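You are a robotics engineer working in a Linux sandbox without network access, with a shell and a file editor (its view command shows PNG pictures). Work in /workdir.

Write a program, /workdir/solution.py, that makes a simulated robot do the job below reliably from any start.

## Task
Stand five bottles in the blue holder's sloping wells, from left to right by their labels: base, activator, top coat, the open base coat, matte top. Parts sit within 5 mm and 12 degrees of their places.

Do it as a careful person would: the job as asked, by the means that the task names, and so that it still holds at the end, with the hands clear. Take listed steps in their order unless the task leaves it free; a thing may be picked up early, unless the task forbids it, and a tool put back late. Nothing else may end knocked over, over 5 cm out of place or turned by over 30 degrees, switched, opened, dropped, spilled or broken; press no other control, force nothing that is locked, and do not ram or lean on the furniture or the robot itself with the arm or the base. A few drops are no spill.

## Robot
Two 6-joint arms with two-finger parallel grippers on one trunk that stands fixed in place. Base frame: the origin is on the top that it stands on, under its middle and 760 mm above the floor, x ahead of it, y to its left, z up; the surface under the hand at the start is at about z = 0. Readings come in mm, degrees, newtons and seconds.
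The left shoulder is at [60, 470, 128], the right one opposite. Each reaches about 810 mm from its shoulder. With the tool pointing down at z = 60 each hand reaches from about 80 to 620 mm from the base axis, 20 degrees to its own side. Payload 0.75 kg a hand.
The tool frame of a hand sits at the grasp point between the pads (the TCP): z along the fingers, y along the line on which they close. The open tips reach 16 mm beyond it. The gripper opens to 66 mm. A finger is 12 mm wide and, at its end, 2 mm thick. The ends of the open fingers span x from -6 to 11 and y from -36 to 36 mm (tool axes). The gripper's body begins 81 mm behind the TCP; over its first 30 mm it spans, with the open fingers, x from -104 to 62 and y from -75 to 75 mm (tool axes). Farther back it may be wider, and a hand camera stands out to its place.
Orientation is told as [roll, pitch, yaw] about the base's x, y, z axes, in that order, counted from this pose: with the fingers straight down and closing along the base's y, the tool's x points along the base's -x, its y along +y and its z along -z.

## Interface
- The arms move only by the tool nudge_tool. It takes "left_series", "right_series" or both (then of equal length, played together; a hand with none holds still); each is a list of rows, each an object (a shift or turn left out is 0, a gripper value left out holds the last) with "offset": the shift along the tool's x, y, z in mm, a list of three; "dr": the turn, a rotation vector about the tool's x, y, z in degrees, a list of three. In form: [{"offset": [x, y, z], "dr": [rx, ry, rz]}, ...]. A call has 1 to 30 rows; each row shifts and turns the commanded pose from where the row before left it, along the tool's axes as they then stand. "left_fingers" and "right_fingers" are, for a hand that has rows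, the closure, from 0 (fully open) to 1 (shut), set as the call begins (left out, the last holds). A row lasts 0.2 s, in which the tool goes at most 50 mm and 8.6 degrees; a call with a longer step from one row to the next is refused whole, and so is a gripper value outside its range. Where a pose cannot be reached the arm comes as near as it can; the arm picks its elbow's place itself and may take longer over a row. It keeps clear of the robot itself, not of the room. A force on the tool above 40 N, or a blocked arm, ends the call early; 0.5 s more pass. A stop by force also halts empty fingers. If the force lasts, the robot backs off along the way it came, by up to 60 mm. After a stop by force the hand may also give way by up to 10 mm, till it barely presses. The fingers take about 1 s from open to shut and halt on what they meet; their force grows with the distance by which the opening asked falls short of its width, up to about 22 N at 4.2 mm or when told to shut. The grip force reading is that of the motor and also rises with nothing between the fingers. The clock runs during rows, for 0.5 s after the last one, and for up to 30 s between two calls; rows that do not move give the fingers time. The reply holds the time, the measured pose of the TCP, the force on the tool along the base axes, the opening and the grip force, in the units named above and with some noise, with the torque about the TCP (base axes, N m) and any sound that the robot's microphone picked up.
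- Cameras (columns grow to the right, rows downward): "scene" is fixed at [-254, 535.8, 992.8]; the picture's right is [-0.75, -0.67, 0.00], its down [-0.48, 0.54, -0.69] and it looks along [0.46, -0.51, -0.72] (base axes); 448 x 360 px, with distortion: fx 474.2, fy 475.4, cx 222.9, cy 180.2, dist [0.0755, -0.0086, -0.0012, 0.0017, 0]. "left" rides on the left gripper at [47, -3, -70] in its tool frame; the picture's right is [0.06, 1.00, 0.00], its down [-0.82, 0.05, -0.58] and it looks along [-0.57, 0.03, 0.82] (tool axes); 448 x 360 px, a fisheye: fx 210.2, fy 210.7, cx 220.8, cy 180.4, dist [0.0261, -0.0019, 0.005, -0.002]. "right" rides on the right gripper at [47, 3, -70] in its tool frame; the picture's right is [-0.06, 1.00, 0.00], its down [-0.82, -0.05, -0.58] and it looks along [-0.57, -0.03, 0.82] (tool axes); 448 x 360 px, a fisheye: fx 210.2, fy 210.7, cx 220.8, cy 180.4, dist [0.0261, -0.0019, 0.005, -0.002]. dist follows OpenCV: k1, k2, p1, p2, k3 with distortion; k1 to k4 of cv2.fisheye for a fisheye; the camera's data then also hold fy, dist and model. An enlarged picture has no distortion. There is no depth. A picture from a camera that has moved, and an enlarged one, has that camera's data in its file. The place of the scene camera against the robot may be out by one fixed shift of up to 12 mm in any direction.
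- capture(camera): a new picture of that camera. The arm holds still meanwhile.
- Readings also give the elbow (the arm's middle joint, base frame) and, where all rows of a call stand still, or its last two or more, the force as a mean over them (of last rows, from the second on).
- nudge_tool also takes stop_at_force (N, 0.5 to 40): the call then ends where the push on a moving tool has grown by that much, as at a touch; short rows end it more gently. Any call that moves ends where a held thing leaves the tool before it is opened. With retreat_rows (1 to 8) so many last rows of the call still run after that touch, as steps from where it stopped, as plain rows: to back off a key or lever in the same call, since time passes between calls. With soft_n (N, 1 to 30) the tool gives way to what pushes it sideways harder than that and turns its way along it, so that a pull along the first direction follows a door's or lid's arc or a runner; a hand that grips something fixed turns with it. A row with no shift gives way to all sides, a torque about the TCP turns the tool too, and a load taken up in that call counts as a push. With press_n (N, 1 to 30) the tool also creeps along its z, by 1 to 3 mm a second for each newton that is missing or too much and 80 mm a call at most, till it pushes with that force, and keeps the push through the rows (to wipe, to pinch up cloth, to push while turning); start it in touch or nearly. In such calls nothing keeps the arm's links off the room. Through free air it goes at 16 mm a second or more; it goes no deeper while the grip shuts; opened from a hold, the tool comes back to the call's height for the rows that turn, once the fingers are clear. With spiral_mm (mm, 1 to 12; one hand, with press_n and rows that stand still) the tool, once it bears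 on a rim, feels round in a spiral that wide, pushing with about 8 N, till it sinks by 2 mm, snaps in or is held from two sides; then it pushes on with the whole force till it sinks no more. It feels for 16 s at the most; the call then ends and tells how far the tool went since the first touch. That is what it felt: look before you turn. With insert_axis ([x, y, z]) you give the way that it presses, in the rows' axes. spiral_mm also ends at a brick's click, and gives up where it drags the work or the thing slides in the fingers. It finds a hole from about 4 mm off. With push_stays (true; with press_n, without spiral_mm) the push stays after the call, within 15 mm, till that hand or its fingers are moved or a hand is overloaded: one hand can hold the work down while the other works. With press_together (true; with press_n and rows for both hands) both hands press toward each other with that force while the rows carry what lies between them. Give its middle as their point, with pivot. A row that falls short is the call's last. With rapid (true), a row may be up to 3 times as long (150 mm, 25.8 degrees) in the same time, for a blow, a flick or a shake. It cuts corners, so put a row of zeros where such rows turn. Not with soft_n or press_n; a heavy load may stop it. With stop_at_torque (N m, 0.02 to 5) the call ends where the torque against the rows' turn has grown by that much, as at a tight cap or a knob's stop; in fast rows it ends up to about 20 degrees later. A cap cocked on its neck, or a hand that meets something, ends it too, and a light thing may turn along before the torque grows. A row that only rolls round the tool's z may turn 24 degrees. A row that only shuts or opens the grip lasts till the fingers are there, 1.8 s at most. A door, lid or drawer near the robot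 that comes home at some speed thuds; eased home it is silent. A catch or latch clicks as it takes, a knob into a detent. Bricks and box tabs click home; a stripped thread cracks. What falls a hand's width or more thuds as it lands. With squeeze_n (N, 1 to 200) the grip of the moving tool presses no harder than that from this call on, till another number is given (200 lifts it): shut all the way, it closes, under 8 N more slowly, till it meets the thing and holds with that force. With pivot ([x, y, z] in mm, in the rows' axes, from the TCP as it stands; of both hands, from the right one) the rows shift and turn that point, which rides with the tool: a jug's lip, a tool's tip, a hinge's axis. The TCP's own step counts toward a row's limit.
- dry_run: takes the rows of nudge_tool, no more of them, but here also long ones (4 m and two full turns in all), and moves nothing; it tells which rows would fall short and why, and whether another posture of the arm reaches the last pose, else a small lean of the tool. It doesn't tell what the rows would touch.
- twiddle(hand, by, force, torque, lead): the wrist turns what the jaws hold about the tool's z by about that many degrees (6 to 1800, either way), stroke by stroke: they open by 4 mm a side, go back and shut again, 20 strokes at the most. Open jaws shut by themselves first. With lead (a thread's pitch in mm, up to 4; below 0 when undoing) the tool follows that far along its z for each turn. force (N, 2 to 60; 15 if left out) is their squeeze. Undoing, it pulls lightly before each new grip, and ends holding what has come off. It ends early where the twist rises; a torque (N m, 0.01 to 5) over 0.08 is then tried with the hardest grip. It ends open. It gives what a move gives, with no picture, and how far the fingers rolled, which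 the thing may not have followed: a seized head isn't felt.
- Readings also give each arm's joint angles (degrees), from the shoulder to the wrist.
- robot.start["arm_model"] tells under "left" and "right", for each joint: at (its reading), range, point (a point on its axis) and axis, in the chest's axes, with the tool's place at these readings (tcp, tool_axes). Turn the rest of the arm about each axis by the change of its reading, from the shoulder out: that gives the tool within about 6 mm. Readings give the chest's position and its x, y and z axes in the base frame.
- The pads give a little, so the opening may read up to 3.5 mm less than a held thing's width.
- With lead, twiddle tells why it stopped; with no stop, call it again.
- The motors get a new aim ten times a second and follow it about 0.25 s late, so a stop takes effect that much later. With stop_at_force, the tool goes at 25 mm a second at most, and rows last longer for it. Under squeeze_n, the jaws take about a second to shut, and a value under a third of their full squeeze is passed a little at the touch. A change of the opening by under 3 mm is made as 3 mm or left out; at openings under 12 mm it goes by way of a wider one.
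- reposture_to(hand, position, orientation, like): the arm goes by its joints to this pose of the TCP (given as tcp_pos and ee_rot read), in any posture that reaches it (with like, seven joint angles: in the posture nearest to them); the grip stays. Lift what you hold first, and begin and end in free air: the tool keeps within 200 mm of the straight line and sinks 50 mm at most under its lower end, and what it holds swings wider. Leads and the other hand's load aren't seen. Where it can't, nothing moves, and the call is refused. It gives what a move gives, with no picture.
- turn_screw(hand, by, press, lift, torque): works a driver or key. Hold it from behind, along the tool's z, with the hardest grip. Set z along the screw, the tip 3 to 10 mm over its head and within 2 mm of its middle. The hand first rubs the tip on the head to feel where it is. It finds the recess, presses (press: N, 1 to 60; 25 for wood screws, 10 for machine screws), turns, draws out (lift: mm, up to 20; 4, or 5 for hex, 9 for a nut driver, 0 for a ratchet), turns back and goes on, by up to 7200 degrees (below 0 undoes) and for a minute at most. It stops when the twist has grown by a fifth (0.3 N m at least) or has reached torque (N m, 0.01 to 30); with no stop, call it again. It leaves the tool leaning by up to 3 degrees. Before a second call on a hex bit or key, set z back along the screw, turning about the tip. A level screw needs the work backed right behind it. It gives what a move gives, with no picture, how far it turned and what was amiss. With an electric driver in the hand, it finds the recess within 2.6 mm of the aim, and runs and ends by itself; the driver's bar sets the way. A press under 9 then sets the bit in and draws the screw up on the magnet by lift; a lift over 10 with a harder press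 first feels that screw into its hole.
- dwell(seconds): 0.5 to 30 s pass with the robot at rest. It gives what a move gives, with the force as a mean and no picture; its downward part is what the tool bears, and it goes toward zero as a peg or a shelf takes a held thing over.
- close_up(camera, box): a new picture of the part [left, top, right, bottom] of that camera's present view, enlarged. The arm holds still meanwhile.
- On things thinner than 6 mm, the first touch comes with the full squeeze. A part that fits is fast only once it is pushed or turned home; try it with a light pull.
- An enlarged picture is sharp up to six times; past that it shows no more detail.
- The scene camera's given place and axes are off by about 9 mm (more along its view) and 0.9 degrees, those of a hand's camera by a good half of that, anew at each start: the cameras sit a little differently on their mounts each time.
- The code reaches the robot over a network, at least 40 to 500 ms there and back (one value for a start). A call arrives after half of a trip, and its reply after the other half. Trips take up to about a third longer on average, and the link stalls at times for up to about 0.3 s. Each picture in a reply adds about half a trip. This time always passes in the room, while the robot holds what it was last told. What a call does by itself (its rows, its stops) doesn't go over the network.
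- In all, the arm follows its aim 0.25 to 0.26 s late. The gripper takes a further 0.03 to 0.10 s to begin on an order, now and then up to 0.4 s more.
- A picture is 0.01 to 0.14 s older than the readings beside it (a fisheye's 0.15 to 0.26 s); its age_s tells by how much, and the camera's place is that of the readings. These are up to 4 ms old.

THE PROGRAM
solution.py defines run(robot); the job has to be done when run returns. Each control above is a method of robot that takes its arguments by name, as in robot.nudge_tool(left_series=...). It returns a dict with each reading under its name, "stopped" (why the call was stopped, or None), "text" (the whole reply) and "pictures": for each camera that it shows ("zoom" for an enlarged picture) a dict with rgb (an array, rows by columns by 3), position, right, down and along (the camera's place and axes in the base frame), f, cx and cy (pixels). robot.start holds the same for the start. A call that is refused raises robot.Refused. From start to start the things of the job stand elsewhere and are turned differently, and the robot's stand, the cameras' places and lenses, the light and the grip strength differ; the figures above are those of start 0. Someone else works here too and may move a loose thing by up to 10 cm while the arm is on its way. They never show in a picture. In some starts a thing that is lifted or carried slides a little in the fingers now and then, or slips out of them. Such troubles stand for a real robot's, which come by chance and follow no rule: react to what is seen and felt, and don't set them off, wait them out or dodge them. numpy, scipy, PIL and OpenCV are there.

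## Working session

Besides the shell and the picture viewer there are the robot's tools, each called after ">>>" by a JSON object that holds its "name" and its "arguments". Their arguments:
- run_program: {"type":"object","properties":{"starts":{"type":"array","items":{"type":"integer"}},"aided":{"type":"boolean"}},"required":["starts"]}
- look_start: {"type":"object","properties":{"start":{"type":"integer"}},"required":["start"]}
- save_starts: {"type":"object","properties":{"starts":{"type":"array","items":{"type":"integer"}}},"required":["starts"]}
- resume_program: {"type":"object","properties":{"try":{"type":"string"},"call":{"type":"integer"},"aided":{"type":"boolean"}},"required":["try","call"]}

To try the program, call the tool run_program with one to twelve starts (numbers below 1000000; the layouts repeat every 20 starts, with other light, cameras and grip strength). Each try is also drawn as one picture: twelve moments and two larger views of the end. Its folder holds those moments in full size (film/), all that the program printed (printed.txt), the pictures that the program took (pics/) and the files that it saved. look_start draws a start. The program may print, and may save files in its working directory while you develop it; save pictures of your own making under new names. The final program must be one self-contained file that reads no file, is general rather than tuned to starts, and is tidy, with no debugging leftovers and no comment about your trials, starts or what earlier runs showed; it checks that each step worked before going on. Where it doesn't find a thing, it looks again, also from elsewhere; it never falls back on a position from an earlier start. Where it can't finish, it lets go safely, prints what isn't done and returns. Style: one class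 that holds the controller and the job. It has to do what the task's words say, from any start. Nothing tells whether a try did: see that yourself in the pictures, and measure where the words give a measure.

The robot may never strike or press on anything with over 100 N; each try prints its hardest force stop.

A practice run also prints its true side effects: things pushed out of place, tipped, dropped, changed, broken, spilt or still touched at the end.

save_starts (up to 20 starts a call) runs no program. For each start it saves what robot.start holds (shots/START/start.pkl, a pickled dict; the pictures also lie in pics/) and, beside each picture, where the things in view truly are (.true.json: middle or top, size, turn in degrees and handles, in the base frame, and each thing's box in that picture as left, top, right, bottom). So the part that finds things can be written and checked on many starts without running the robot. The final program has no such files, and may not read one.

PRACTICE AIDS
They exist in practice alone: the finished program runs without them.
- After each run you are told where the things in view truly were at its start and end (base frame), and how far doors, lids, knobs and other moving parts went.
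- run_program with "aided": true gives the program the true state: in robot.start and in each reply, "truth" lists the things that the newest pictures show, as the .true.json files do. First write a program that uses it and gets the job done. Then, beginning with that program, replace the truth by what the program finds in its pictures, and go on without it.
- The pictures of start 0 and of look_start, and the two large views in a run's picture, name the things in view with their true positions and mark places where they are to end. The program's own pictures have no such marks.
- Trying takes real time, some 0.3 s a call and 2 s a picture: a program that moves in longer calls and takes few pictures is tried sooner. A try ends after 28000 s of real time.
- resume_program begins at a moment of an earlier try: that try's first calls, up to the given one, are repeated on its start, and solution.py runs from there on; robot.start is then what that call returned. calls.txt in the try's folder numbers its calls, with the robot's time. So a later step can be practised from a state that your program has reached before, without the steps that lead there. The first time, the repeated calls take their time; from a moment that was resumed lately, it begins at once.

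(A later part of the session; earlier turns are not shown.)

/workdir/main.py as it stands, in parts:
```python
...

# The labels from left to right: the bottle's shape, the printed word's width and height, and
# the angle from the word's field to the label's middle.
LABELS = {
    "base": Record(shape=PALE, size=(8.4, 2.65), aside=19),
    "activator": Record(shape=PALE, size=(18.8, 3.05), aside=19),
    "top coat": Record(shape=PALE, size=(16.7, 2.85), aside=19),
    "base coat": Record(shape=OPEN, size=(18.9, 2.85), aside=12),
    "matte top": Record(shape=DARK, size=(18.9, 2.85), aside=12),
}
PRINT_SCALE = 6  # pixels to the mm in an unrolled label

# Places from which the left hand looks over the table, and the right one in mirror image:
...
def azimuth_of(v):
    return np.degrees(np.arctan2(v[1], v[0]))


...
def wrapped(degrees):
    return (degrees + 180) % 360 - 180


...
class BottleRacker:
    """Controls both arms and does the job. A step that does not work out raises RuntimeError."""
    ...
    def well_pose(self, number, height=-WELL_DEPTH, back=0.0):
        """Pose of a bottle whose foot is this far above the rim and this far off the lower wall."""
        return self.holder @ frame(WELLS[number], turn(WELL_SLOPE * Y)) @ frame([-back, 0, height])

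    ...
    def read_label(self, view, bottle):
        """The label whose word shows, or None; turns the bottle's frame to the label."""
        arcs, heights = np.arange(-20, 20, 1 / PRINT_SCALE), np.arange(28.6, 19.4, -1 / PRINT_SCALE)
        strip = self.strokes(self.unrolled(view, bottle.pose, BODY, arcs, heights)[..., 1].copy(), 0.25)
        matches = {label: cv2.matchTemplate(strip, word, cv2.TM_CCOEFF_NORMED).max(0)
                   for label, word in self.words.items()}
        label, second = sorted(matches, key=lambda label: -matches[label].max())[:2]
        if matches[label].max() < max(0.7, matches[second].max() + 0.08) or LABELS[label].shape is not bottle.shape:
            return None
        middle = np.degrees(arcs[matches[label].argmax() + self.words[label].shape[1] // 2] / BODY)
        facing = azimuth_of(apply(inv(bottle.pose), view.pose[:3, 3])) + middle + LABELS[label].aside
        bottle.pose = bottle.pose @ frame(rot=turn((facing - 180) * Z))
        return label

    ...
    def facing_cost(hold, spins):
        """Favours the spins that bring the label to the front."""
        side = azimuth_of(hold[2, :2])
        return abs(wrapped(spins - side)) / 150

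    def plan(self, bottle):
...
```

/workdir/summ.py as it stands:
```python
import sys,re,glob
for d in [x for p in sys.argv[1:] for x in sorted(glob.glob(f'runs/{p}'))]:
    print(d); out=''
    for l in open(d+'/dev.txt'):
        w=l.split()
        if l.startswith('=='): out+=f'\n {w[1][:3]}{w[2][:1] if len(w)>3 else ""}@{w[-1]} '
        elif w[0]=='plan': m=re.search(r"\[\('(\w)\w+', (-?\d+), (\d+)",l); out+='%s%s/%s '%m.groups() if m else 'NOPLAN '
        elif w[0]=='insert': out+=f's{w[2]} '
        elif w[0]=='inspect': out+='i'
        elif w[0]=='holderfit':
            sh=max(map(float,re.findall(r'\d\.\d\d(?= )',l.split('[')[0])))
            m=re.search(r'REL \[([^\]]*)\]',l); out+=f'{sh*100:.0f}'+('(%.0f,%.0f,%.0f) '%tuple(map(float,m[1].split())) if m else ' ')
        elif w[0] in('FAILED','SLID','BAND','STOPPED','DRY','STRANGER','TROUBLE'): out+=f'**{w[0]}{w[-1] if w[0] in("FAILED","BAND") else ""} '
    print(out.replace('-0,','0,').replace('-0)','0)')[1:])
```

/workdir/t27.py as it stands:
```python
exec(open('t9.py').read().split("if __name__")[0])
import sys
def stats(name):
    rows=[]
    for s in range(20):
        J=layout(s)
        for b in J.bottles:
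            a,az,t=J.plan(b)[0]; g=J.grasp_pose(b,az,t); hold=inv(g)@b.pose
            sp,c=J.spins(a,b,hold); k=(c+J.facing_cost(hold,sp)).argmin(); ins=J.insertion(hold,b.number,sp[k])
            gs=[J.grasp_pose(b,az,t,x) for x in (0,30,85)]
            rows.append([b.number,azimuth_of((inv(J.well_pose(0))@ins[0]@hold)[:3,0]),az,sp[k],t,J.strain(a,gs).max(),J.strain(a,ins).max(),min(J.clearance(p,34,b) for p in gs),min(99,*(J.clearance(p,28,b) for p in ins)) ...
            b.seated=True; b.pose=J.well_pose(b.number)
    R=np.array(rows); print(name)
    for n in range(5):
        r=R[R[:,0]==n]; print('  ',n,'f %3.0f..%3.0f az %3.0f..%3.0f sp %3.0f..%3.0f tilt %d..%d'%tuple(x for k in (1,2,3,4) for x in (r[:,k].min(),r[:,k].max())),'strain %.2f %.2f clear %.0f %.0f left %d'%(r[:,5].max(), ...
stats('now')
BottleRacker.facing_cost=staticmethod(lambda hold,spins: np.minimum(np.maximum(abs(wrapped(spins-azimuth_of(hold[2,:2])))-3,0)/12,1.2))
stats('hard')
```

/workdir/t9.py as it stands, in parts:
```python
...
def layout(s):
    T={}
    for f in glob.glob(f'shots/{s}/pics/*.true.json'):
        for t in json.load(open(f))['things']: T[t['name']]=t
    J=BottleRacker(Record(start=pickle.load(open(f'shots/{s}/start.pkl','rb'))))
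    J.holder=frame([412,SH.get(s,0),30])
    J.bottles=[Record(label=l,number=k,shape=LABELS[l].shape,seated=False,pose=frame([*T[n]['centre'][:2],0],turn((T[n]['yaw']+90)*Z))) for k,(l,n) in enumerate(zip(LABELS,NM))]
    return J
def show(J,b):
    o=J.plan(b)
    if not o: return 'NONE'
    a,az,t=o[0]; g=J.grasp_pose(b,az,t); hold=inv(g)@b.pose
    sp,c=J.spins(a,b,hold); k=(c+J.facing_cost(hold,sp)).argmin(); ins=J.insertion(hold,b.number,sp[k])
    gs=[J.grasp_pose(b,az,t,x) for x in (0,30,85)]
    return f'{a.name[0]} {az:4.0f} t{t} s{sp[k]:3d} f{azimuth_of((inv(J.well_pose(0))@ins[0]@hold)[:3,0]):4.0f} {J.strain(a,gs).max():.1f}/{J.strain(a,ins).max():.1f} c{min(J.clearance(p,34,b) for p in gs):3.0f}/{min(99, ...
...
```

```bash
cd /workdir; sed -i '/^stats(.now.)/,$d' t27.py; cat >> t27.py <<'E'
for dz,sl,cap in ((5,20,1.),(4,35,1.)):
    BottleRacker.facing_cost=staticmethod(lambda hold,spins: np.minimum(np.maximum(abs(wrapped(spins-azimuth_of(hold[2,:2])))-dz,0)/sl,cap))
    stats(str((dz,sl,cap)))
BottleRacker.facing_cost=staticmethod(lambda hold,spins: np.minimum((wrapped(spins-azimuth_of(hold[2,:2]))/16)**2,1))
stats('quad16')
for s in range(20):
    J=layout(s); out=[]
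    for b in J.bottles: out.append(show(J,b)); b.seated=True; b.pose=J.well_pose(b.number)
    print('%2d'%s,' | '.join(out))
E
python3 t27.py
python3 - <<'E'
import re,glob
true={500:[-23,-110,-55,-93,-44],501:[-41,-112,-62,-89,-57],502:[-60,-117,-57,-97,-72],503:[-56,-89,-70,-82,-62],504:[-53,-96,-69,-93,-70],507:[-45,-94,-61,-97,-85],510:[-54,-101,-58,-99,-75],516:[-57,-119,-68,-75,-46],517:[-58,-88,-58,-89,-65],519:[-50,-98,-50,-93,-58]}
L=['base','activator','top coat','base coat','matte top']
for k,l in enumerate(L):
    print(l,[int(re.findall(rf'read {l} \[.*yaw (\S+)',open(f'/workdir/runs/021_start{s}/dev.txt').read())[-1])-t[k] for s,t in true.items()])
E
```

```text
(5, 20, 1.0)
   0 f  -3..  6 az   8.. 48 sp -32..  0 tilt 30..42 strain 0.21 0.04 clear 12 32 left 20
   1 f  -5..  7 az -40.. 24 sp -40.. 32 tilt 30..48 strain 0.30 0.32 clear 15 12 left 4
   2 f  -5..  8 az  24.. 56 sp   0..  8 tilt 42..48 strain 0.29 0.32 clear 19 12 left 3
   3 f   1..  9 az   8.. 24 sp  16.. 24 tilt 42..42 strain 0.58 0.60 clear 68 8 left 1
   4 f  -3..  6 az  -8.. 32 sp -16..  0 tilt 42..42 strain 0.19 0.02 clear 112 16 left 1
(4, 35, 1.0)
   0 f  -3..  8 az   8.. 48 sp -24..  0 tilt 30..42 strain 0.21 0.04 clear 12 32 left 20
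   1 f  -5..  7 az -40.. 24 sp -40.. 32 tilt 30..48 strain 0.30 0.32 clear 15 12 left 4
   2 f  -7..  8 az  24.. 96 sp   0.. 32 tilt 42..48 strain 0.29 0.32 clear 19 12 left 2
   3 f   1.. 23 az   8.. 16 sp  16.. 24 tilt 42..42 strain 0.39 0.60 clear 68 8 left 1
   4 f  -3..  6 az   0.. 32 sp -16..  0 tilt 42..42 strain 0.19 0.02 clear 112 16 left 1
quad16
   0 f  -3..  6 az   8.. 48 sp -32..  0 tilt 30..42 strain 0.21 0.04 clear 12 32 left 20
   1 f  -4..  4 az -40.. 24 sp -40.. 32 tilt 30..48 strain 0.30 0.32 clear 13 10 left 5
   2 f  -4..  6 az  24.. 56 sp   0..  8 tilt 30..48 strain 0.33 0.32 clear 13 12 left 3
   3 f  -1..103 az -56.. 16 sp -40.. 32 tilt 30..42 strain 0.46 0.60 clear 44 8 left 1
   4 f  -3..  6 az   0.. 32 sp -16..  0 tilt 42..42 strain 0.22 0.02 clear 109 16 left 1
 0 l   40 t36 s-24 f   3 0.0/0.0 c 13/45 | r   16 t48 s 32 f  -4 0.1/0.0 c 15/14 | r   40 t42 s  8 f   3 0.1/0.3 c 46/14 | r   16 t42 s 24 f   5 0.3/0.0 c 86/10 | r   32 t42 s-16 f  -2 0.2/0.0 c109/16
 1 l   40 t42 s -8 f   1 0.0/0.0 c 18/48 | r    8 t48 s 32 f   2 0.0/0.1 c 43/14 | r   40 t42 s  8 f  -4 0.0/0.3 c 42/14 | r   16 t42 s 16 f   1 0.3/0.0 c100/ 8 | r   24 t42 s -8 f   1 0.0/0.0 c116/16
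 2 l   16 t42 s-16 f  -2 0.0/0.0 c 17/38 | r    8 t48 s 32 f  -3 0.0/0.0 c 42/14 | r   40 t42 s  8 f   1 0.1/0.3 c 31/14 | r   16 t42 s 24 f   1 0.3/0.0 c106/10 | r   16 t42 s  0 f   2 0.0/0.0 c121/16
 3 l   24 t42 s -8 f   2 0.0/0.0 c 15/34 | r   24 t48 s 24 f   1 0.3/0.3 c 40/12 | r   32 t42 s  8 f  -4 0.0/0.3 c 27/14 | r   16 t42 s 16 f   8 0.4/0.0 c124/ 8 | r   24 t42 s  0 f   4 0.0/0.0 c114/16
 4 l   32 t42 s -8 f  -3 0.0/0.0 c 20/39 | r   16 t42 s 24 f   2 0.0/0.0 c 45/12 | r   32 t42 s  8 f  -3 0.2/0.0 c 28/14 | r   16 t42 s 24 f   5 0.5/0.0 c 89/10 | r   16 t42 s  0 f   4 0.0/0.0 c127/16
 5 l   24 t42 s -8 f   2 0.0/0.0 c 17/40 | r   16 t48 s 24 f   0 0.2/0.3 c 19/12 | r   40 t42 s  8 f  -0 0.1/0.3 c 59/14 | r   16 t42 s 24 f   7 0.4/0.0 c 88/10 | r   24 t42 s-16 f   3 0.0/0.0 c132/16
 6 l   48 t42 s -8 f   3 0.2/0.0 c 15/37 | l  -32 t30 s-40 f   3 0.0/0.0 c 13/12 | l   48 t48 s  0 f  -0 0.0/0.3 c 38/13 | r   16 t42 s 16 f   1 0.4/0.0 c 92/ 8 | r   24 t42 s -8 f   4 0.0/0.0 c129/16
 7 l   48 t30 s  0 f  -3 0.0/0.0 c 15/60 | l   16 t42 s 24 f   4 0.0/0.0 c 57/12 | l   40 t42 s  8 f  -3 0.0/0.0 c 38/14 | l    8 t42 s 16 f   1 0.0/0.6 c100/ 8 | l    0 t42 s -8 f  -3 0.0/0.0 c136/16
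 8 l   40 t30 s-24 f   2 0.0/0.0 c 14/52 | r   24 t42 s 24 f   0 0.2/0.0 c 42/12 | r   32 t42 s  0 f   6 0.1/0.0 c 34/12 | r   16 t42 s 24 f   1 0.4/0.0 c111/10 | r   16 t42 s  0 f  -1 0.0/0.0 c122/16
 9 l   32 t42 s-16 f   0 0.0/0.0 c 15/34 | r   16 t48 s 24 f   1 0.1/0.3 c 35/12 | r   40 t42 s  8 f  -0 0.1/0.3 c 43/14 | r   16 t42 s 24 f   3 0.3/0.0 c112/10 | r   16 t42 s  0 f   4 0.0/0.0 c126/16
10 l    8 t42 s-24 f   4 0.0/0.0 c 46/44 | r   16 t42 s 24 f  -3 0.1/0.0 c 35/12 | r   32 t42 s  0 f   0 0.3/0.0 c 27/12 | r    8 t42 s 24 f   7 0.2/0.2 c 68/10 | r   16 t42 s  0 f  -1 0.0/0.0 c122/16
11 l   40 t36 s-32 f   0 0.0/0.0 c 15/45 | r   16 t42 s 24 f   1 0.0/0.0 c 31/12 | r   32 t42 s  0 f  -2 0.2/0.0 c 36/12 | r   16 t42 s 24 f  -1 0.3/0.0 c 94/10 | r   24 t42 s-16 f   2 0.0/0.0 c124/16
12 l   32 t30 s -8 f   2 0.0/0.0 c 13/59 | l  -24 t30 s-40 f  -2 0.0/0.0 c 32/12 | r   24 t42 s  8 f   3 0.0/0.3 c 13/14 | r   16 t42 s 24 f   7 0.3/0.0 c118/10 | r   24 t42 s  0 f  -3 0.0/0.0 c114/16
13 l   16 t42 s-24 f  -2 0.0/0.0 c 25/39 | r   24 t42 s 24 f   0 0.2/0.0 c 19/12 | r   24 t42 s  0 f   1 0.0/0.0 c 42/12 | r  -40 t30 s-40 f  -0 0.0/0.5 c 57/10 | r   16 t42 s -8 f   4 0.0/0.0 c137/16
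14 l   48 t42 s-24 f   6 0.1/0.0 c 12/32 | l  -24 t30 s-32 f  -1 0.0/0.1 c 17/10 | r   40 t42 s  8 f   2 0.2/0.3 c 31/14 | r   16 t42 s 24 f   5 0.3/0.0 c 98/10 | r   32 t42 s-16 f   4 0.2/0.0 c117/16
15 l   24 t42 s -8 f  -1 0.0/0.0 c 15/48 | r    8 t48 s 32 f   3 0.0/0.0 c 35/14 | l   56 t48 s  0 f   1 0.2/0.3 c 32/13 | r   16 t42 s 16 f   1 0.3/0.0 c 94/ 8 | r   32 t42 s-16 f   6 0.2/0.0 c118/16
16 l   32 t42 s  0 f   1 0.0/0.0 c 34/50 | r   -8 t48 s 24 f   3 0.0/0.3 c 28/12 | r   32 t42 s  8 f  -2 0.0/0.3 c 24/14 | r  -56 t42 s 32 f 103 0.0/0.0 c 44/12 | r   24 t42 s-16 f   4 0.0/0.0 c112/16
17 l   24 t36 s -8 f  -0 0.0/0.0 c 15/47 | l  -40 t30 s-40 f   2 0.0/0.0 c 28/12 | r   40 t42 s  8 f  -0 0.1/0.3 c 42/14 | r   16 t42 s 16 f   1 0.3/0.0 c109/ 8 | r   24 t42 s  0 f   1 0.0/0.0 c117/16
18 l   40 t30 s-16 f  -2 0.0/0.0 c 13/50 | r    0 t48 s 32 f   1 0.0/0.0 c 53/14 | r   40 t42 s  8 f  -0 0.1/0.3 c 31/14 | r   16 t42 s 24 f   5 0.3/0.0 c104/10 | r   16 t42 s  0 f   1 0.0/0.0 c118/16
19 l   16 t42 s-24 f   0 0.0/0.0 c 17/56 | r   16 t42 s 24 f  -0 0.1/0.0 c 27/12 | r   48 t30 s  8 f  -0 0.3/0.0 c 70/12 | r    8 t42 s 16 f   5 0.3/0.0 c 70/ 8 | r   24 t42 s -8 f  -0 0.1/0.0 c129/16
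base [4, 4, 2, 2, 3, 5, 4, 3, 4, 9]
activator [6, 5, 4, 2, 2, 4, 5, 4, 9, 3]
top coat [6, 5, 4, 3, 3, 4, 6, 4, 9, 4]
base coat [-1, -2, -4, -5, -4, -5, -2, -3, 3, -3]
matte top [-1, -2, -4, -5, -4, -2, -2, -3, 2, -3]
```

```bash
cd /workdir; cp main.py main21.py; python3 - <<'E'
s=open('main.py').read()
def rep(a,b,n=1):
    global s
    assert s.count(a)==n,(s.count(a),a)
    s=s.replace(a,b)
rep('''# The labels from left to right: the bottle's shape, the printed word's width and height, and
# the angle from the word's field to the label's middle.
''','''# The labels from left to right: the bottle's shape, and the printed word's width and height.
''')
rep(", aside=19)",")",3); rep(", aside=12)",")",2)
rep('''PRINT_SCALE = 6  # pixels to the mm in an unrolled label
''','''WORD_ASIDE = 15  # angle from the middle of the word's field to the label's middle
PRINT_SCALE = 6  # pixels to the mm in an unrolled label
''')
rep("middle + LABELS[label].aside","middle + WORD_ASIDE")
rep('''        side = azimuth_of(hold[2, :2])
        return abs(wrapped(spins - side)) / 150
''','''        return np.interp(abs(wrapped(spins - azimuth_of(hold[2, :2]))), [0, 5, 22, 180], [0, 0.04, 0.85, 1.2])
''')
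open('main.py','w').write(s)
E
sed -i '/^for dz/,$d' t27.py; echo "stats('now')" >> t27.py; python3 t27.py; cat main.py dev3.py > solution.py; cp solution.py sol22.py; python3 -c "import solution; print(solution.run)"
```

```text
now
   0 f  -3..  6 az   8.. 48 sp -32..  0 tilt 30..42 strain 0.21 0.04 clear 12 32 left 20
   1 f  -5..  4 az -40.. 24 sp -40.. 32 tilt 30..48 strain 0.30 0.32 clear 15 10 left 5
   2 f  -5..  8 az  24.. 56 sp   0..  8 tilt 42..48 strain 0.33 0.32 clear 19 12 left 3
   3 f  -0.. 39 az -40.. 16 sp -40.. 32 tilt 30..42 strain 0.46 0.60 clear 57 8 left 1
   4 f  -3..  6 az   0.. 32 sp -16..  0 tilt 42..42 strain 0.22 0.02 clear 109 16 left 1
<function run at 0x7f92a926a0c0>
```

>>> {"name": "run_program", "arguments": {"starts": [526,527,528,532,533,534,536,537]}}

```text
start 526: the program ran to its end; ended at 312 s after 209 calls; force stops 0; side effects: none; picture: runs/022_start526/film.png
truly, at the start (base frame, mm): dip base bottle middle [214.0, 89.0, 26.0], turned -31.0 degrees; activator bottle middle [205.0, -77.0, 26.0], turned -79.0 degrees; top coat bottle middle [318.0, 143.0, 26.0], turned -42.0 degrees; base coat gel bottle middle [296.0, -147.0, 26.0], turned -89.0 degrees; matte top coat bottle middle [202.0, 1.0, 26.0], turned -54.0 degrees; top coat brush cap middle [318.0, 143.0, 42.0], turned -42.0 degrees; teal marble ink brush cap middle [435.0, -265.0, 40.0], turned -115.0 degrees; lilac powder lid middle [325.0, 225.0, 28.0], turned -75.0 degrees; white powder lid middle [415.0, 235.0, 28.0], turned -65.0 degrees; green-stand nail tip middle [311.0, -246.0, 36.0], turned -20.0 degrees; lilac powder jar middle [325.0, 225.0, 15.0], turned -75.0 degrees; white powder jar middle [415.0, 235.0,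 15.0], turned -65.0 degrees; black-stand nail tip middle [326.0, -310.0, 36.0], turned 10.0 degrees; gold-stand nail tip middle [236.0, -216.0, 36.0], turned -28.0 degrees; green tip stand middle [310.0, -245.0, 18.0], turned -20.0 degrees; teal marble ink bottle middle [435.0, -265.0, 26.0], turned -115.0 degrees
truly, at the end (base frame, mm): dip base bottle middle [404.0, 83.0, 35.0], turned -86.0 degrees; activator bottle middle [427.0, 40.0, 35.0], turned -91.0 degrees; top coat bottle middle [403.0, 0.0, 35.0], turned -94.0 degrees; base coat gel bottle middle [426.0, -40.0, 35.0], turned -88.0 degrees; matte top coat bottle middle [403.0, -82.0, 35.0], turned -93.0 degrees; blue-stand nail tip middle [246.0, -335.0, 36.0], turned 5.0 degrees; silver-stand nail tip middle [229.0, -275.0, 36.0], turned -10.0 degrees; black-stand nail tip middle [326.0, -310.0, 36.0], turned 10.0 degrees; blue tip stand middle [245.0, -335.0, 18.0], turned 5.0 degrees; emery board middle [215.0, 430.0, 2.0], turned -87.0 degrees; buffing block middle [235.0, 265.0, 13.0], turned -102.0 degrees; silver tip stand middle [228.0, -275.0, 18.0], turned -10.0 degrees; dip tray middle [325.0, 325.0, 8.0], turned -10.0 degrees; green-stand nail tip middle [311.0, -246.0, 36.0], turned -20.0 degrees; black tip stand middle [325.0, -310.0, 18.0], turned 10.0 degrees; nail art brush middle [215.0, -456.0, 4.0], turned 86.0 degrees
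truly, parts that move: sanding bit turns from 0 (shut) to 360 (open) degrees: 0 at the start, 0 to 0 on the way, 0 at the end
All five bottles are in.

start 527: the program ran to its end; ended at 301 s after 208 calls; force stops 0; side effects: none; picture: runs/022_start527/film.png
truly, at the start (base frame, mm): dip base bottle middle [221.0, 181.0, 26.0], turned -45.0 degrees; activator bottle middle [206.0, 17.0, 26.0], turned -94.0 degrees; top coat bottle middle [314.0, 243.0, 26.0], turned -61.0 degrees; base coat gel bottle middle [264.0, -52.0, 26.0], turned -97.0 degrees; matte top coat bottle middle [212.0, 114.0, 26.0], turned -85.0 degrees; top coat brush cap middle [314.0, 243.0, 42.0], turned -61.0 degrees; green-stand nail tip middle [311.0, -146.0, 36.0], turned -20.0 degrees; lilac powder lid middle [325.0, 325.0, 28.0], turned -75.0 degrees; base coat gel brush cap middle [330.0, 32.0, 9.0], turned 11.0 degrees; teal marble ink brush cap middle [435.0, -165.0, 40.0], turned -115.0 degrees; activator brush cap middle [206.0, 17.0, 42.0], turned -94.0 degrees; white powder lid middle [415.0, 335.0, 28.0], turned -65.0 degrees; gold-stand nail tip middle [236.0, -116.0, 36.0], turned -28.0 degrees; lilac powder jar middle [325.0, 325.0, 15.0], turned -75.0 degrees; green tip stand middle [310.0, -145.0, 18.0], turned -20.0 degrees; white powder jar middle [415.0, 335.0, 15.0], turned -65.0 degrees
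truly, at the end (base frame, mm): dip base bottle middle [404.0, 182.0, 35.0], turned -94.0 degrees; activator bottle middle [427.0, 140.0, 35.0], turned -92.0 degrees; top coat bottle middle [403.0, 100.0, 35.0], turned -94.0 degrees; base coat gel bottle middle [426.0, 60.0, 35.0], turned -91.0 degrees; matte top coat bottle middle [403.0, 18.0, 35.0], turned -91.0 degrees; buffing block middle [235.0, 365.0, 13.0], turned -102.0 degrees; nail art brush middle [215.0, -356.0, 4.0], turned 86.0 degrees; lilac powder lid middle [325.0, 325.0, 28.0], turned -75.0 degrees; blue-stand nail tip middle [246.0, -235.0, 36.0], turned 5.0 degrees; lilac powder jar middle [325.0, 325.0, 15.0], turned -75.0 degrees; dip tray middle [325.0, 425.0, 8.0], turned -10.0 degrees; blue tip stand middle [245.0, -235.0, 18.0], turned 5.0 degrees; black-stand nail tip middle [326.0, -210.0, 36.0], turned 10.0 degrees; white powder lid middle [415.0, 335.0, 28.0], turned -65.0 degrees; silver-stand nail tip middle [229.0, -175.0, 36.0], turned -10.0 degrees; emery board middle [215.0, 530.0, 2.0], turned -87.0 degrees
   SLID matte top 187 [  2.1   0.6 -15.9] [-0.2 -0.1]
All five bottles are in.

start 528: the program ran to its end; ended at 272 s after 211 calls; force stops 0; side effects: none; picture: runs/022_start528/film.png
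truly, at the start (base frame, mm): dip base bottle middle [234.0, 50.0, 26.0], turned -24.0 degrees; activator bottle middle [222.0, -97.0, 26.0], turned -90.0 degrees; top coat bottle middle [318.0, 105.0, 26.0], turned -52.0 degrees; base coat gel bottle middle [279.0, -195.0, 26.0], turned -97.0 degrees; matte top coat bottle middle [210.0, -16.0, 26.0], turned -75.0 degrees; top coat brush cap middle [318.0, 105.0, 42.0], turned -52.0 degrees; lilac powder lid middle [325.0, 175.0, 28.0], turned -75.0 degrees; dip base brush cap middle [234.0, 50.0, 42.0], turned -24.0 degrees; white powder lid middle [415.0, 185.0, 28.0], turned -65.0 degrees; lilac powder jar middle [325.0, 175.0, 15.0], turned -75.0 degrees; activator brush cap middle [222.0, -97.0, 42.0], turned -90.0 degrees; gold-stand nail tip middle [236.0, -266.0, 36.0], turned -28.0 degrees; green-stand nail tip middle [311.0, -296.0, 36.0], turned -20.0 degrees; white powder jar middle [415.0, 185.0, 15.0], turned -65.0 degrees; matte top coat brush cap middle [210.0, -16.0, 40.0], turned -75.0 degrees; buffing block middle [235.0, 215.0, 13.0], turned -102.0 degrees
truly, at the end (base frame, mm): dip base bottle middle [404.0, 33.0, 35.0], turned -90.0 degrees; activator bottle middle [427.0, -10.0, 35.0], turned -91.0 degrees; top coat bottle middle [403.0, -50.0, 35.0], turned -85.0 degrees; base coat gel bottle middle [426.0, -90.0, 35.0], turned -92.0 degrees; matte top coat bottle middle [403.0, -132.0, 35.0], turned -91.0 degrees; blue-stand nail tip middle [246.0, -385.0, 36.0], turned 5.0 degrees; silver-stand nail tip middle [229.0, -325.0, 36.0], turned -10.0 degrees; black-stand nail tip middle [326.0, -360.0, 36.0], turned 10.0 degrees; green-stand nail tip middle [311.0, -296.0, 36.0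], turned -20.0 degrees; blue tip stand middle [245.0, -385.0, 18.0], turned 5.0 degrees; gold-stand nail tip middle [236.0, -266.0, 36.0], turned -28.0 degrees; silver tip stand middle [228.0, -325.0, 18.0], turned -10.0 degrees; emery board middle [215.0, 380.0, 2.0], turned -87.0 degrees; black tip stand middle [325.0, -360.0, 18.0], turned 10.0 degrees; green tip stand middle [310.0, -295.0, 18.0], turned -20.0 degrees; gold tip stand middle [235.0, -265.0, 18.0], turned -28.0 degrees
truly, parts that move: sanding bit turns from 0 (shut) to 360 (open) degrees: 0 at the start, 0 to 0 on the way, 0 at the end; drill switch slides from 0 (shut) to 8 (open) mm: -0 at the start, -0 to -0 on the way, -0 at the end
All five bottles are in.

start 532: the program ran to its end; ended at 249 s after 209 calls; force stops 0; side effects: none; picture: runs/022_start532/film.png
truly, at the start (base frame, mm): dip base bottle middle [239.0, 73.0, 26.0], turned -48.0 degrees; activator bottle middle [202.0, -68.0, 26.0], turned -76.0 degrees; top coat bottle middle [301.0, 131.0, 26.0], turned -71.0 degrees; base coat gel bottle middle [283.0, -160.0, 26.0], turned -91.0 degrees; matte top coat bottle middle [213.0, 15.0, 26.0], turned -69.0 degrees; top coat brush cap middle [301.0, 131.0, 42.0], turned -71.0 degrees; dip base brush cap middle [239.0, 73.0, 42.0], turned -48.0 degrees; lilac powder lid middle [325.0, 225.0, 28.0], turned -75.0 degrees; green-stand nail tip middle [311.0, -246.0, 36.0], turned -20.0 degrees; gold-stand nail tip middle [236.0, -216.0, 36.0], turned -28.0 degrees; activator brush cap middle [202.0, -68.0, 42.0], turned -76.0 degrees; lilac powder jar middle [325.0, 225.0, 15.0], turned -75.0 degrees; base coat gel brush cap middle [341.0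, -70.0, 9.0], turned 16.0 degrees; teal marble ink brush cap middle [435.0, -265.0, 40.0], turned -115.0 degrees; white powder lid middle [415.0, 235.0, 28.0], turned -65.0 degrees; green tip stand middle [310.0, -245.0, 18.0], turned -20.0 degrees
truly, at the end (base frame, mm): dip base bottle middle [404.0, 83.0, 35.0], turned -87.0 degrees; activator bottle middle [427.0, 41.0, 35.0], turned -89.0 degrees; top coat bottle middle [403.0, 0.0, 35.0], turned -94.0 degrees; base coat gel bottle middle [426.0, -40.0, 35.0], turned -89.0 degrees; matte top coat bottle middle [403.0, -82.0, 35.0], turned -92.0 degrees; blue-stand nail tip middle [246.0, -335.0, 36.0], turned 5.0 degrees; silver-stand nail tip middle [229.0, -275.0, 36.0], turned -10.0 degrees; blue tip stand middle [245.0, -335.0, 18.0], turned 5.0 degrees; black-stand nail tip middle [326.0, -310.0, 36.0], turned 10.0 degrees; emery board middle [215.0, 430.0, 2.0], turned -87.0 degrees; buffing block middle [235.0, 265.0, 13.0], turned -102.0 degrees; dip tray middle [325.0, 325.0, 8.0], turned -10.0 degrees; silver tip stand middle [228.0, -275.0, 18.0], turned -10.0 degrees; green-stand nail tip middle [311.0, -246.0, 36.0], turned -20.0 degrees; nail art brush middle [215.0, -456.0, 4.0], turned 86.0 degrees; black tip stand middle [325.0, -310.0, 18.0], turned 10.0 degrees
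truly, parts that move: sanding bit turns from 0 (shut) to 360 (open) degrees: 0 at the start, 0 to 0 on the way, 0 at the end
All five bottles are in.

start 533: the program ran to its end; ended at 349 s after 212 calls; force stops 0; side effects: none; picture: runs/022_start533/film.png
truly, at the start (base frame, mm): dip base bottle middle [213.0, -24.0, 26.0], turned -52.0 degrees; activator bottle middle [210.0, -162.0, 26.0], turned -90.0 degrees; top coat bottle middle [310.0, 50.0, 26.0], turned -65.0 degrees; base coat gel bottle middle [287.0, -254.0, 26.0], turned -90.0 degrees; matte top coat bottle middle [204.0, -105.0, 26.0], turned -62.0 degrees; top coat brush cap middle [310.0, 50.0, 42.0], turned -65.0 degrees; lilac powder lid middle [325.0, 125.0, 28.0], turned -75.0 degrees; white powder lid middle [415.0, 135.0, 28.0], turned -65.0 degrees; dip base brush cap middle [213.0, -24.0, 42.0], turned -52.0 degrees; lilac powder jar middle [325.0, 125.0, 15.0], turned -75.0 degrees; white powder jar middle [415.0, 135.0, 15.0], turned -65.0 degrees; glitter finger rest middle [319.0, -98.0, 11.0], turned -90.0 degrees; hexagon bottle holder middle [412.0, -100.0, 15.0], turned -90.0 degrees; matte top coat brush cap middle [204.0, -105.0, 40.0], turned -62.0 degrees; buffing block middle [235.0, 165.0, 13.0], turned -102.0 degrees; dip tray middle [325.0, 225.0, 8.0], turned -10.0 degrees
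truly, at the end (base frame, mm): dip base bottle middle [404.0, -17.0, 35.0], turned -90.0 degrees; activator bottle middle [427.0, -59.0, 35.0], turned -90.0 degrees; top coat bottle middle [403.0, -100.0, 35.0], turned -89.0 degrees; base coat gel bottle middle [426.0, -140.0, 35.0], turned -91.0 degrees; matte top coat bottle middle [403.0, -182.0, 35.0], turned -86.0 degrees; silver-stand nail tip middle [229.0, -375.0, 36.0], turned -10.0 degrees; gold-stand nail tip middle [236.0, -316.0, 36.0], turned -28.0 degrees; blue-stand nail tip middle [246.0, -435.0, 36.0], turned 5.0 degrees; green-stand nail tip middle [311.0, -345.0, 36.0], turned -20.0 degrees; black-stand nail tip middle [326.0, -410.0, 36.0], turned 10.0 degrees; silver tip stand middle [228.0, -375.0, 18.0], turned -10.0 degrees; gold tip stand middle [235.0, -315.0, 18.0], turned -28.0 degrees; emery board middle [215.0, 330.0, 2.0], turned -87.0 degrees; cordless nail drill middle [315.0, 420.0, 23.0], turned -90.0 degrees; blue tip stand middle [245.0, -435.0, 18.0], turned 5.0 degrees; green tip stand middle [310.0, -345.0, 18.0], turned -20.0 degrees
truly, parts that move: drill switch slides from 0 (shut) to 8 (open) mm: -0 at the start, -0 to -0 on the way, -0 at the end; sanding bit turns from 0 (shut) to 360 (open) degrees: 0 at the start, 0 to 0 on the way, 0 at the end; dust collector switch turns from -12 (shut) to 12 (open) degrees: -12 at the start, -12 to -12 on the way, -12 at the end
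All five bottles are in.

start 534: the program ran to its end; ended at 270 s after 215 calls; force stops 0; side effects: none; picture: runs/022_start534/film.png
truly, at the start (base frame, mm): dip base bottle middle [224.0, 95.0, 26.0], turned -12.0 degrees; activator bottle middle [202.0, -54.0, 26.0], turned -83.0 degrees; top coat bottle middle [313.0, 126.0, 26.0], turned -56.0 degrees; base coat gel bottle middle [294.0, -140.0, 26.0], turned -93.0 degrees; matte top coat bottle middle [207.0, 14.0, 26.0], turned -38.0 degrees; top coat brush cap middle [313.0, 126.0, 42.0], turned -56.0 degrees; dip base brush cap middle [224.0, 95.0, 42.0], turned -12.0 degrees; green-stand nail tip middle [311.0, -246.0, 36.0], turned -20.0 degrees; activator brush cap middle [202.0, -54.0, 42.0], turned -83.0 degrees; gold-stand nail tip middle [236.0, -216.0, 36.0], turned -28.0 degrees; lilac powder lid middle [325.0, 225.0, 28.0], turned -75.0 degrees; base coat gel brush cap middle [354.0, -52.0, 9.0], turned 15.0 degrees; teal marble ink brush cap middle [435.0, -265.0, 40.0], turned -115.0 degrees; green tip stand middle [310.0, -245.0, 18.0], turned -20.0 degrees; gold tip stand middle [235.0, -215.0, 18.0], turned -28.0 degrees; white powder lid middle [415.0, 235.0, 28.0], turned -65.0 degrees
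truly, at the end (base frame, mm): dip base bottle middle [403.0, 82.0, 35.0], turned -91.0 degrees; activator bottle middle [427.0, 40.0, 35.0], turned -98.0 degrees; top coat bottle middle [402.0, 0.0, 35.0], turned -95.0 degrees; base coat gel bottle middle [426.0, -40.0, 35.0], turned -88.0 degrees; matte top coat bottle middle [403.0, -82.0, 35.0], turned -92.0 degrees; blue-stand nail tip middle [246.0, -335.0, 36.0], turned 5.0 degrees; silver-stand nail tip middle [229.0, -275.0, 36.0], turned -10.0 degrees; emery board middle [215.0, 430.0, 2.0], turned -87.0 degrees; black-stand nail tip middle [326.0, -310.0, 36.0], turned 10.0 degrees; blue tip stand middle [245.0, -335.0, 18.0], turned 5.0 degrees; buffing block middle [235.0, 265.0, 13.0], turned -102.0 degrees; dip tray middle [325.0, 325.0, 8.0], turned -10.0 degrees; silver tip stand middle [228.0, -275.0, 18.0], turned -10.0 degrees; green-stand nail tip middle [311.0, -246.0, 36.0], turned -20.0 degrees; gold-stand nail tip middle [236.0, -216.0, 36.0], turned -28.0 degrees; black tip stand middle [325.0, -310.0, 18.0], turned 10.0 degrees
truly, parts that move: sanding bit turns from 0 (shut) to 360 (open) degrees: 0 at the start, 0 to 0 on the way, 0 at the end; drill switch slides from 0 (shut) to 8 (open) mm: -0 at the start, -0 to -0 on the way, -0 at the end
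All five bottles are in.

start 536: the program ran to its end; ended at 260 s after 217 calls; force stops 0; side effects: none; picture: runs/022_start536/film.png
truly, at the start (base frame, mm): dip base bottle middle [212.0, 114.0, 26.0], turned -57.0 degrees; activator bottle middle [208.0, -58.0, 26.0], turned -119.0 degrees; top coat bottle middle [303.0, 142.0, 26.0], turned -68.0 degrees; base coat gel bottle middle [279.0, -158.0, 26.0], turned -75.0 degrees; matte top coat bottle middle [218.0, 10.0, 26.0], turned -46.0 degrees; top coat brush cap middle [303.0, 142.0, 42.0], turned -68.0 degrees; dip base brush cap middle [212.0, 114.0, 42.0], turned -57.0 degrees; matte top coat brush cap middle [218.0, 10.0, 40.0], turned -46.0 degrees; lilac powder lid middle [325.0, 225.0, 28.0], turned -75.0 degrees; activator brush cap middle [208.0, -58.0, 42.0], turned -119.0 degrees; glitter finger rest middle [319.0, 2.0, 11.0], turned -90.0 degrees; lilac powder jar middle [325.0, 225.0, 15.0], turned -75.0 degrees; white powder lid middle [415.0, 235.0, 28.0], turned -65.0 degrees; hexagon bottle holder middle [412.0, 0.0, 15.0], turned -90.0 degrees; white powder jar middle [415.0, 235.0, 15.0], turned -65.0 degrees; gold-stand nail tip middle [236.0, -216.0, 36.0], turned -28.0 degrees
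truly, at the end (base frame, mm): dip base bottle middle [404.0, 83.0, 35.0], turned -90.0 degrees; activator bottle middle [427.0, 41.0, 35.0], turned -88.0 degrees; top coat bottle middle [403.0, 0.0, 35.0], turned -91.0 degrees; base coat gel bottle middle [426.0, -40.0, 35.0], turned -54.0 degrees; matte top coat bottle middle [403.0, -82.0, 35.0], turned -87.0 degrees; blue-stand nail tip middle [246.0, -335.0, 36.0], turned 5.0 degrees; silver-stand nail tip middle [229.0, -275.0, 36.0], turned -10.0 degrees; black-stand nail tip middle [326.0, -310.0, 36.0], turned 10.0 degrees; blue tip stand middle [245.0, -335.0, 18.0], turned 5.0 degrees; emery board middle [215.0, 430.0, 2.0], turned -87.0 degrees; buffing block middle [235.0, 265.0, 13.0], turned -102.0 degrees; dip tray middle [325.0, 325.0, 8.0], turned -10.0 degrees; nail art brush middle [215.0, -456.0, 4.0], turned 86.0 degrees; silver tip stand middle [228.0, -275.0, 18.0], turned -10.0 degrees; green-stand nail tip middle [311.0, -246.0, 36.0], turned -20.0 degrees; black tip stand middle [325.0, -310.0, 18.0], turned 10.0 degrees
truly, parts that move: sanding bit turns from 0 (shut) to 360 (open) degrees: 0 at the start, 0 to 0 on the way, 0 at the end; drill switch slides from 0 (shut) to 8 (open) mm: -0 at the start, -0 to -0 on the way, -0 at the end
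All five bottles are in.

start 537: the program ran to its end; ended at 269 s after 209 calls; force stops 0; side effects: none; picture: runs/022_start537/film.png
truly, at the start (base frame, mm): dip base bottle middle [245.0, 90.0, 26.0], turned -58.0 degrees; activator bottle middle [223.0, -76.0, 26.0], turned -88.0 degrees; top coat bottle middle [319.0, 148.0, 26.0], turned -58.0 degrees; base coat gel bottle middle [292.0, -146.0, 26.0], turned -89.0 degrees; matte top coat bottle middle [207.0, 21.0, 26.0], turned -65.0 degrees; top coat brush cap middle [319.0, 148.0, 42.0], turned -58.0 degrees; dip base brush cap middle [245.0, 90.0, 42.0], turned -58.0 degrees; lilac powder lid middle [325.0, 225.0, 28.0], turned -75.0 degrees; activator brush cap middle [223.0, -76.0, 42.0], turned -88.0 degrees; lilac powder jar middle [325.0, 225.0, 15.0], turned -75.0 degrees; matte top coat brush cap middle [207.0, 21.0, 40.0], turned -65.0 degrees; white powder lid middle [415.0, 235.0, 28.0], turned -65.0 degrees; white powder jar middle [415.0, 235.0, 15.0], turned -65.0 degrees; glitter finger rest middle [319.0, 2.0, 11.0], turned -90.0 degrees; buffing block middle [235.0, 265.0, 13.0], turned -102.0 degrees; gold-stand nail tip middle [236.0, -216.0, 36.0], turned -28.0 degrees
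truly, at the end (base frame, mm): dip base bottle middle [404.0, 83.0, 35.0], turned -89.0 degrees; activator bottle middle [427.0, 40.0, 35.0], turned -89.0 degrees; top coat bottle middle [403.0, 0.0, 35.0], turned -89.0 degrees; base coat gel bottle middle [426.0, -40.0, 35.0], turned -88.0 degrees; matte top coat bottle middle [403.0, -82.0, 35.0], turned -88.0 degrees; blue-stand nail tip middle [246.0, -335.0, 36.0], turned 5.0 degrees; silver-stand nail tip middle [229.0, -275.0, 36.0], turned -10.0 degrees; blue tip stand middle [245.0, -335.0, 18.0], turned 5.0 degrees; black-stand nail tip middle [326.0, -310.0, 36.0], turned 10.0 degrees; buffing block middle [235.0, 265.0, 13.0], turned -102.0 degrees; silver tip stand middle [228.0, -275.0, 18.0], turned -10.0 degrees; emery board middle [215.0, 430.0, 2.0], turned -87.0 degrees; green-stand nail tip middle [311.0, -246.0, 36.0], turned -20.0 degrees; dip tray middle [325.0, 325.0, 8.0], turned -10.0 degrees; gold-stand nail tip middle [236.0, -216.0, 36.0], turned -28.0 degrees; black tip stand middle [325.0, -310.0, 18.0], turned 10.0 degrees
truly, parts that move: sanding bit turns from 0 (shut) to 360 (open) degrees: 0 at the start, 0 to 0 on the way, 0 at the end; drill switch slides from 0 (shut) to 8 (open) mm: -0 at the start, -0 to -0 on the way, -0 at the end
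All five bottles are in.
```

```bash
cd /workdir; sed -i 's/\[0, 5, 22, 180\], \[0, 0.04, 0.85, 1.2\]/[0, 5, 25, 180], [0, 0.04, 1.1, 1.4]/' main.py; python3 t27.py; cat t20.py; python3 summ.py '022*' | cut -c1-170 | grep -v "^runs" | grep "/30\|/36\|basc"
```

```text
now
   0 f  -3..  6 az   8.. 48 sp -32..  0 tilt 30..42 strain 0.21 0.04 clear 12 32 left 20
   1 f  -5..  4 az -40.. 24 sp -40.. 32 tilt 30..48 strain 0.30 0.32 clear 15 10 left 5
   2 f  -5..  8 az  24.. 56 sp   0..  8 tilt 42..48 strain 0.33 0.32 clear 19 12 left 3
   3 f  -1..  9 az -40.. 24 sp -40.. 24 tilt 30..42 strain 0.58 0.60 clear 57 8 left 1
   4 f  -3..  6 az   0.. 32 sp -16..  0 tilt 42..42 strain 0.22 0.02 clear 109 16 left 1
# were things moved? compare picked places with the layout's true places
import json,glob,re,numpy as np
N={'base':'dip base bottle','activator':'activator bottle','top coat':'top coat bottle','base coat':'base coat gel bottle','matte top':'matte top coat bottle'}
for d in sorted(glob.glob('runs/01[2-9]_start*')+glob.glob('runs/0[2-9]?_start*')):
    s=int(d.split('start')[1])%20
    T={t['name']:t for f in glob.glob(f'shots/{s}/pics/*.true.json') for t in json.load(open(f))['things']}
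    out=''
    try:
        for l in open(d+'/dev.txt'):
            m=re.match(r'\s+plan ([a-z ]+) \[([^\]]*)\]',l)
            if m and N[m[1]] in T: p=np.array(m[2].split(),float)[:2]; out+=' %s:%.0f'%(m[1][:5],np.linalg.norm(T[N[m[1]]]['centre'][:2]-p))
    except FileNotFoundError: pass
    print(d,out)
 act@78 l-16/30 94(-26,1,63) s-32 91(-9,0,33) 92(-3,0,21) 85(-3,1,8) 82(-2,0,1) 78(0,0,-8) 75(0,1,-17) 77 
 basc@143 r16/42 90(-24,7,54) s16 82(-10,1,33) 70(-4,1,16) 72(0,0,4) 76(0,1,0) 79(0,0,-11) 75(-1,0,-17) 78 
 bas@4 97 100 100 iiiiil48/30 93(-28,-4,67) s0 89(-8,0,32) 87(-4,0,21) 89(-2,-1,7) 88(-2,0,-1) 87(0,1,-8) 86(-1,0,-15) 82 
 basc@142 l-48/30 97(-27,1,66) s-40 84(-8,-2,34) 80(-3,-1,23) 70(-1,1,11) 85(-1,0,2) 74(-1,1,-9) 75(0,0,-14) 71 
 bas@4 94 99 100 iiiiil40/36 95(-34,-3,59) s-24 85(-8,-1,32) 85(-3,1,19) 83(-3,1,4) 87(-1,1,0) 82(0,0,-8) 98(-1,0,-15) 79 
 basc@145 r8/42 92(-30,0,55) s16 74(-9,0,33) 76(-5,0,23) 83(-2,0,8) 78(-1,0,0) 86(-2,2,-8) 83(-1,0,-15) 73 
 bas@4 98 99 98 iiiiil32/30 95(-27,6,60) s-8 88(-9,-1,33) 87(-3,0,20) 89(-2,0,6) 87(-1,-1,1) 79(0,0,-11) 77(1,-1,-18) 77 
 act@78 l-24/30 93(-26,1,59) s-40 92(-9,1,32) 93(-3,-1,20) 88(-2,1,7) 85(-2,-1,2) 75(0,-1,-11) 70(0,0,-15) 76 
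 basc@143 r24/42 98(-32,3,55) s24 87(-10,0,28) 83(-4,1,20) 78(-1,0,9) 83(-1,1,1) 81(0,0,-10) 84(0,0,-14) 76 
 basc@146 r-40/30 94(-31,4,55) s-40 90(-6,-1,29) 84(-2,1,16) 88(-1,-1,6) 83(-2,1,0) 82(-1,0,-10) 84(-1,0,-14) 67 
 bas@4 95 100 100 iiiiil48/36 95(-38,4,45) s-32 89(-7,-1,35) 87(-6,1,18) 87(-2,2,8) 88(-3,0,1) 84(0,-1,-10) 86(-1,0,-18) 74 
 act@82 l-16/30 94(-30,1,66) s-32 91(-9,-1,34) 87(-3,0,13) 85(-2,0,5) 82(-2,0,1) 82(-2,0,-9) 78(-1,0,-15) 78 
 basc@146 r24/42 95(-35,13,64) s24 79(-7,0,34) 61(1,-2,12) 72(-2,1,21) 79(-3,0,9) 76(-1,0,2) 75(-1,-1,-11) 70(-1,0,-17) 65 
 basc@151 r8/42 91(-26,-1,59) s32 86(-6,-3,32) 81(-6,1,20) 79(-1,0,8) 75(-1,0,0) 70(-1,-1,-12) 73(0,0,-15) 69 
 bas@4 94 100 100 iiiiil24/30 95(-37,-7,67) s-8 85(-8,-1,31) 85(-4,0,21) 86(-2,0,9) 83(0,0,-1) 80(1,2,-14) 76 
 act@76 l-32/30 91(-27,0,68) s-32 92(-9,1,34) 86(-4,0,24) 82(-1,1,5) 82(-2,1,0) 74(0,1,-12) 71(0,0,-13) 72 
 basc@141 r24/42 93(-31,3,55) s24 86(-7,-2,29) 81(-3,-2,18) 76(-1,-2,6) 84(-2,0,3) 72(0,0,-11) 78(-1,0,-18) 75 
```

```bash
cd /workdir; awk 'length>120{print FILENAME": "FNR": "length}' main.py; python3 - <<'E'
import ast,re,collections
src=open('/workdir/main.py').read(); t=ast.parse(src)
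cnt=collections.Counter(re.findall(r'[A-Za-z_]\w*',src))
print('once:',[n.name for n in ast.walk(t) if isinstance(n,ast.FunctionDef) and cnt[n.name]<2],[x.id for n in t.body if isinstance(n,ast.Assign) for x in ast.walk(n.targets[0]) if isinstance(x,ast.Name) and cnt[x.id]<2])
for f in ast.walk(t):
    if isinstance(f,ast.FunctionDef):
        st={x.id for x in ast.walk(f) if isinstance(x,ast.Name) and isinstance(x.ctx,ast.Store)}|{a.arg for a in f.args.args}
        ld={x.id for x in ast.walk(f) if isinstance(x,ast.Name) and isinstance(x.ctx,ast.Load)}
        if st-ld-{'_'}: print(f.name,st-ld-{'_'})
at_s={x.attr for x in ast.walk(t) if isinstance(x,ast.Attribute) and isinstance(x.ctx,ast.Store)}|{k.arg for x in ast.walk(t) if isinstance(x,ast.Call) and getattr(x.func,'id','')=='Record' for k in x.keywords}
at_l={x.attr for x in ast.walk(t) if isinstance(x,ast.Attribute) and isinstance(x.ctx,ast.Load)}
print('attrs unused',at_s-at_l)
E
grep -n "\.name\b" main.py | grep -v "arm.name\|self.name" | head
```

```text
main.py: 974: 123
once: ['__init__'] ['X']
attrs unused set()
```

```bash
cd /workdir; python3 t20.py | tail -18; sed -n 970,976p main.py; grep -n '\.name' main.py | grep -iv "arm\.name\|self\.name" ; grep -n "shape.name" main.py
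```

```text
runs/021_start500  base:2 activ:8 top c:4 base :7 matte:7
runs/021_start501  base:6 activ:8 top c:4 base :9 matte:8
runs/021_start502  base:5 activ:5 top c:6 base :3 matte:2
runs/021_start503  base:6 activ:8 top c:7 base :5 matte:4
runs/021_start504  base:6 activ:6 top c:7 base :10 matte:9
runs/021_start507  base:9 activ:7 top c:8 base :4 matte:5
runs/021_start510  base:1 activ:2 top c:1 base :3 matte:3
runs/021_start516  base:8 activ:6 top c:8 base :3 matte:3
runs/021_start517  base:5 activ:8 top c:7 base :7 matte:6
runs/021_start519  base:4 activ:3 top c:5 base :9 matte:7
runs/022_start526  base:15 activ:20 top c:14 base :15 matte:10
runs/022_start527  base:9 activ:7 top c:7 base :4 matte:4
runs/022_start528  base:3 activ:5 top c:2 base :9 matte:7
runs/022_start532  base:11 activ:13 top c:12 base :13 matte:11
runs/022_start533  base:3 activ:6 top c:4 base :10 matte:10
runs/022_start534  base:17 activ:14 top c:14 base :14 matte:14
runs/022_start536  base:8 activ:6 top c:8 base :3 matte:4
runs/022_start537  base:5 activ:7 top c:8 base :7 matte:6

    def insertion(self, hold, number, spin):
        """Tool poses with the bottle high over its well, lined up with it and in it."""
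        over = self.well_pose(number, DESCENT[0][0])
        return [self.holding(hold, target, spin) for target in (shifted(over, [-15, 0, 35]), over, self.well_pose(number))]

    def spins(self, arm, bottle, hold):
```

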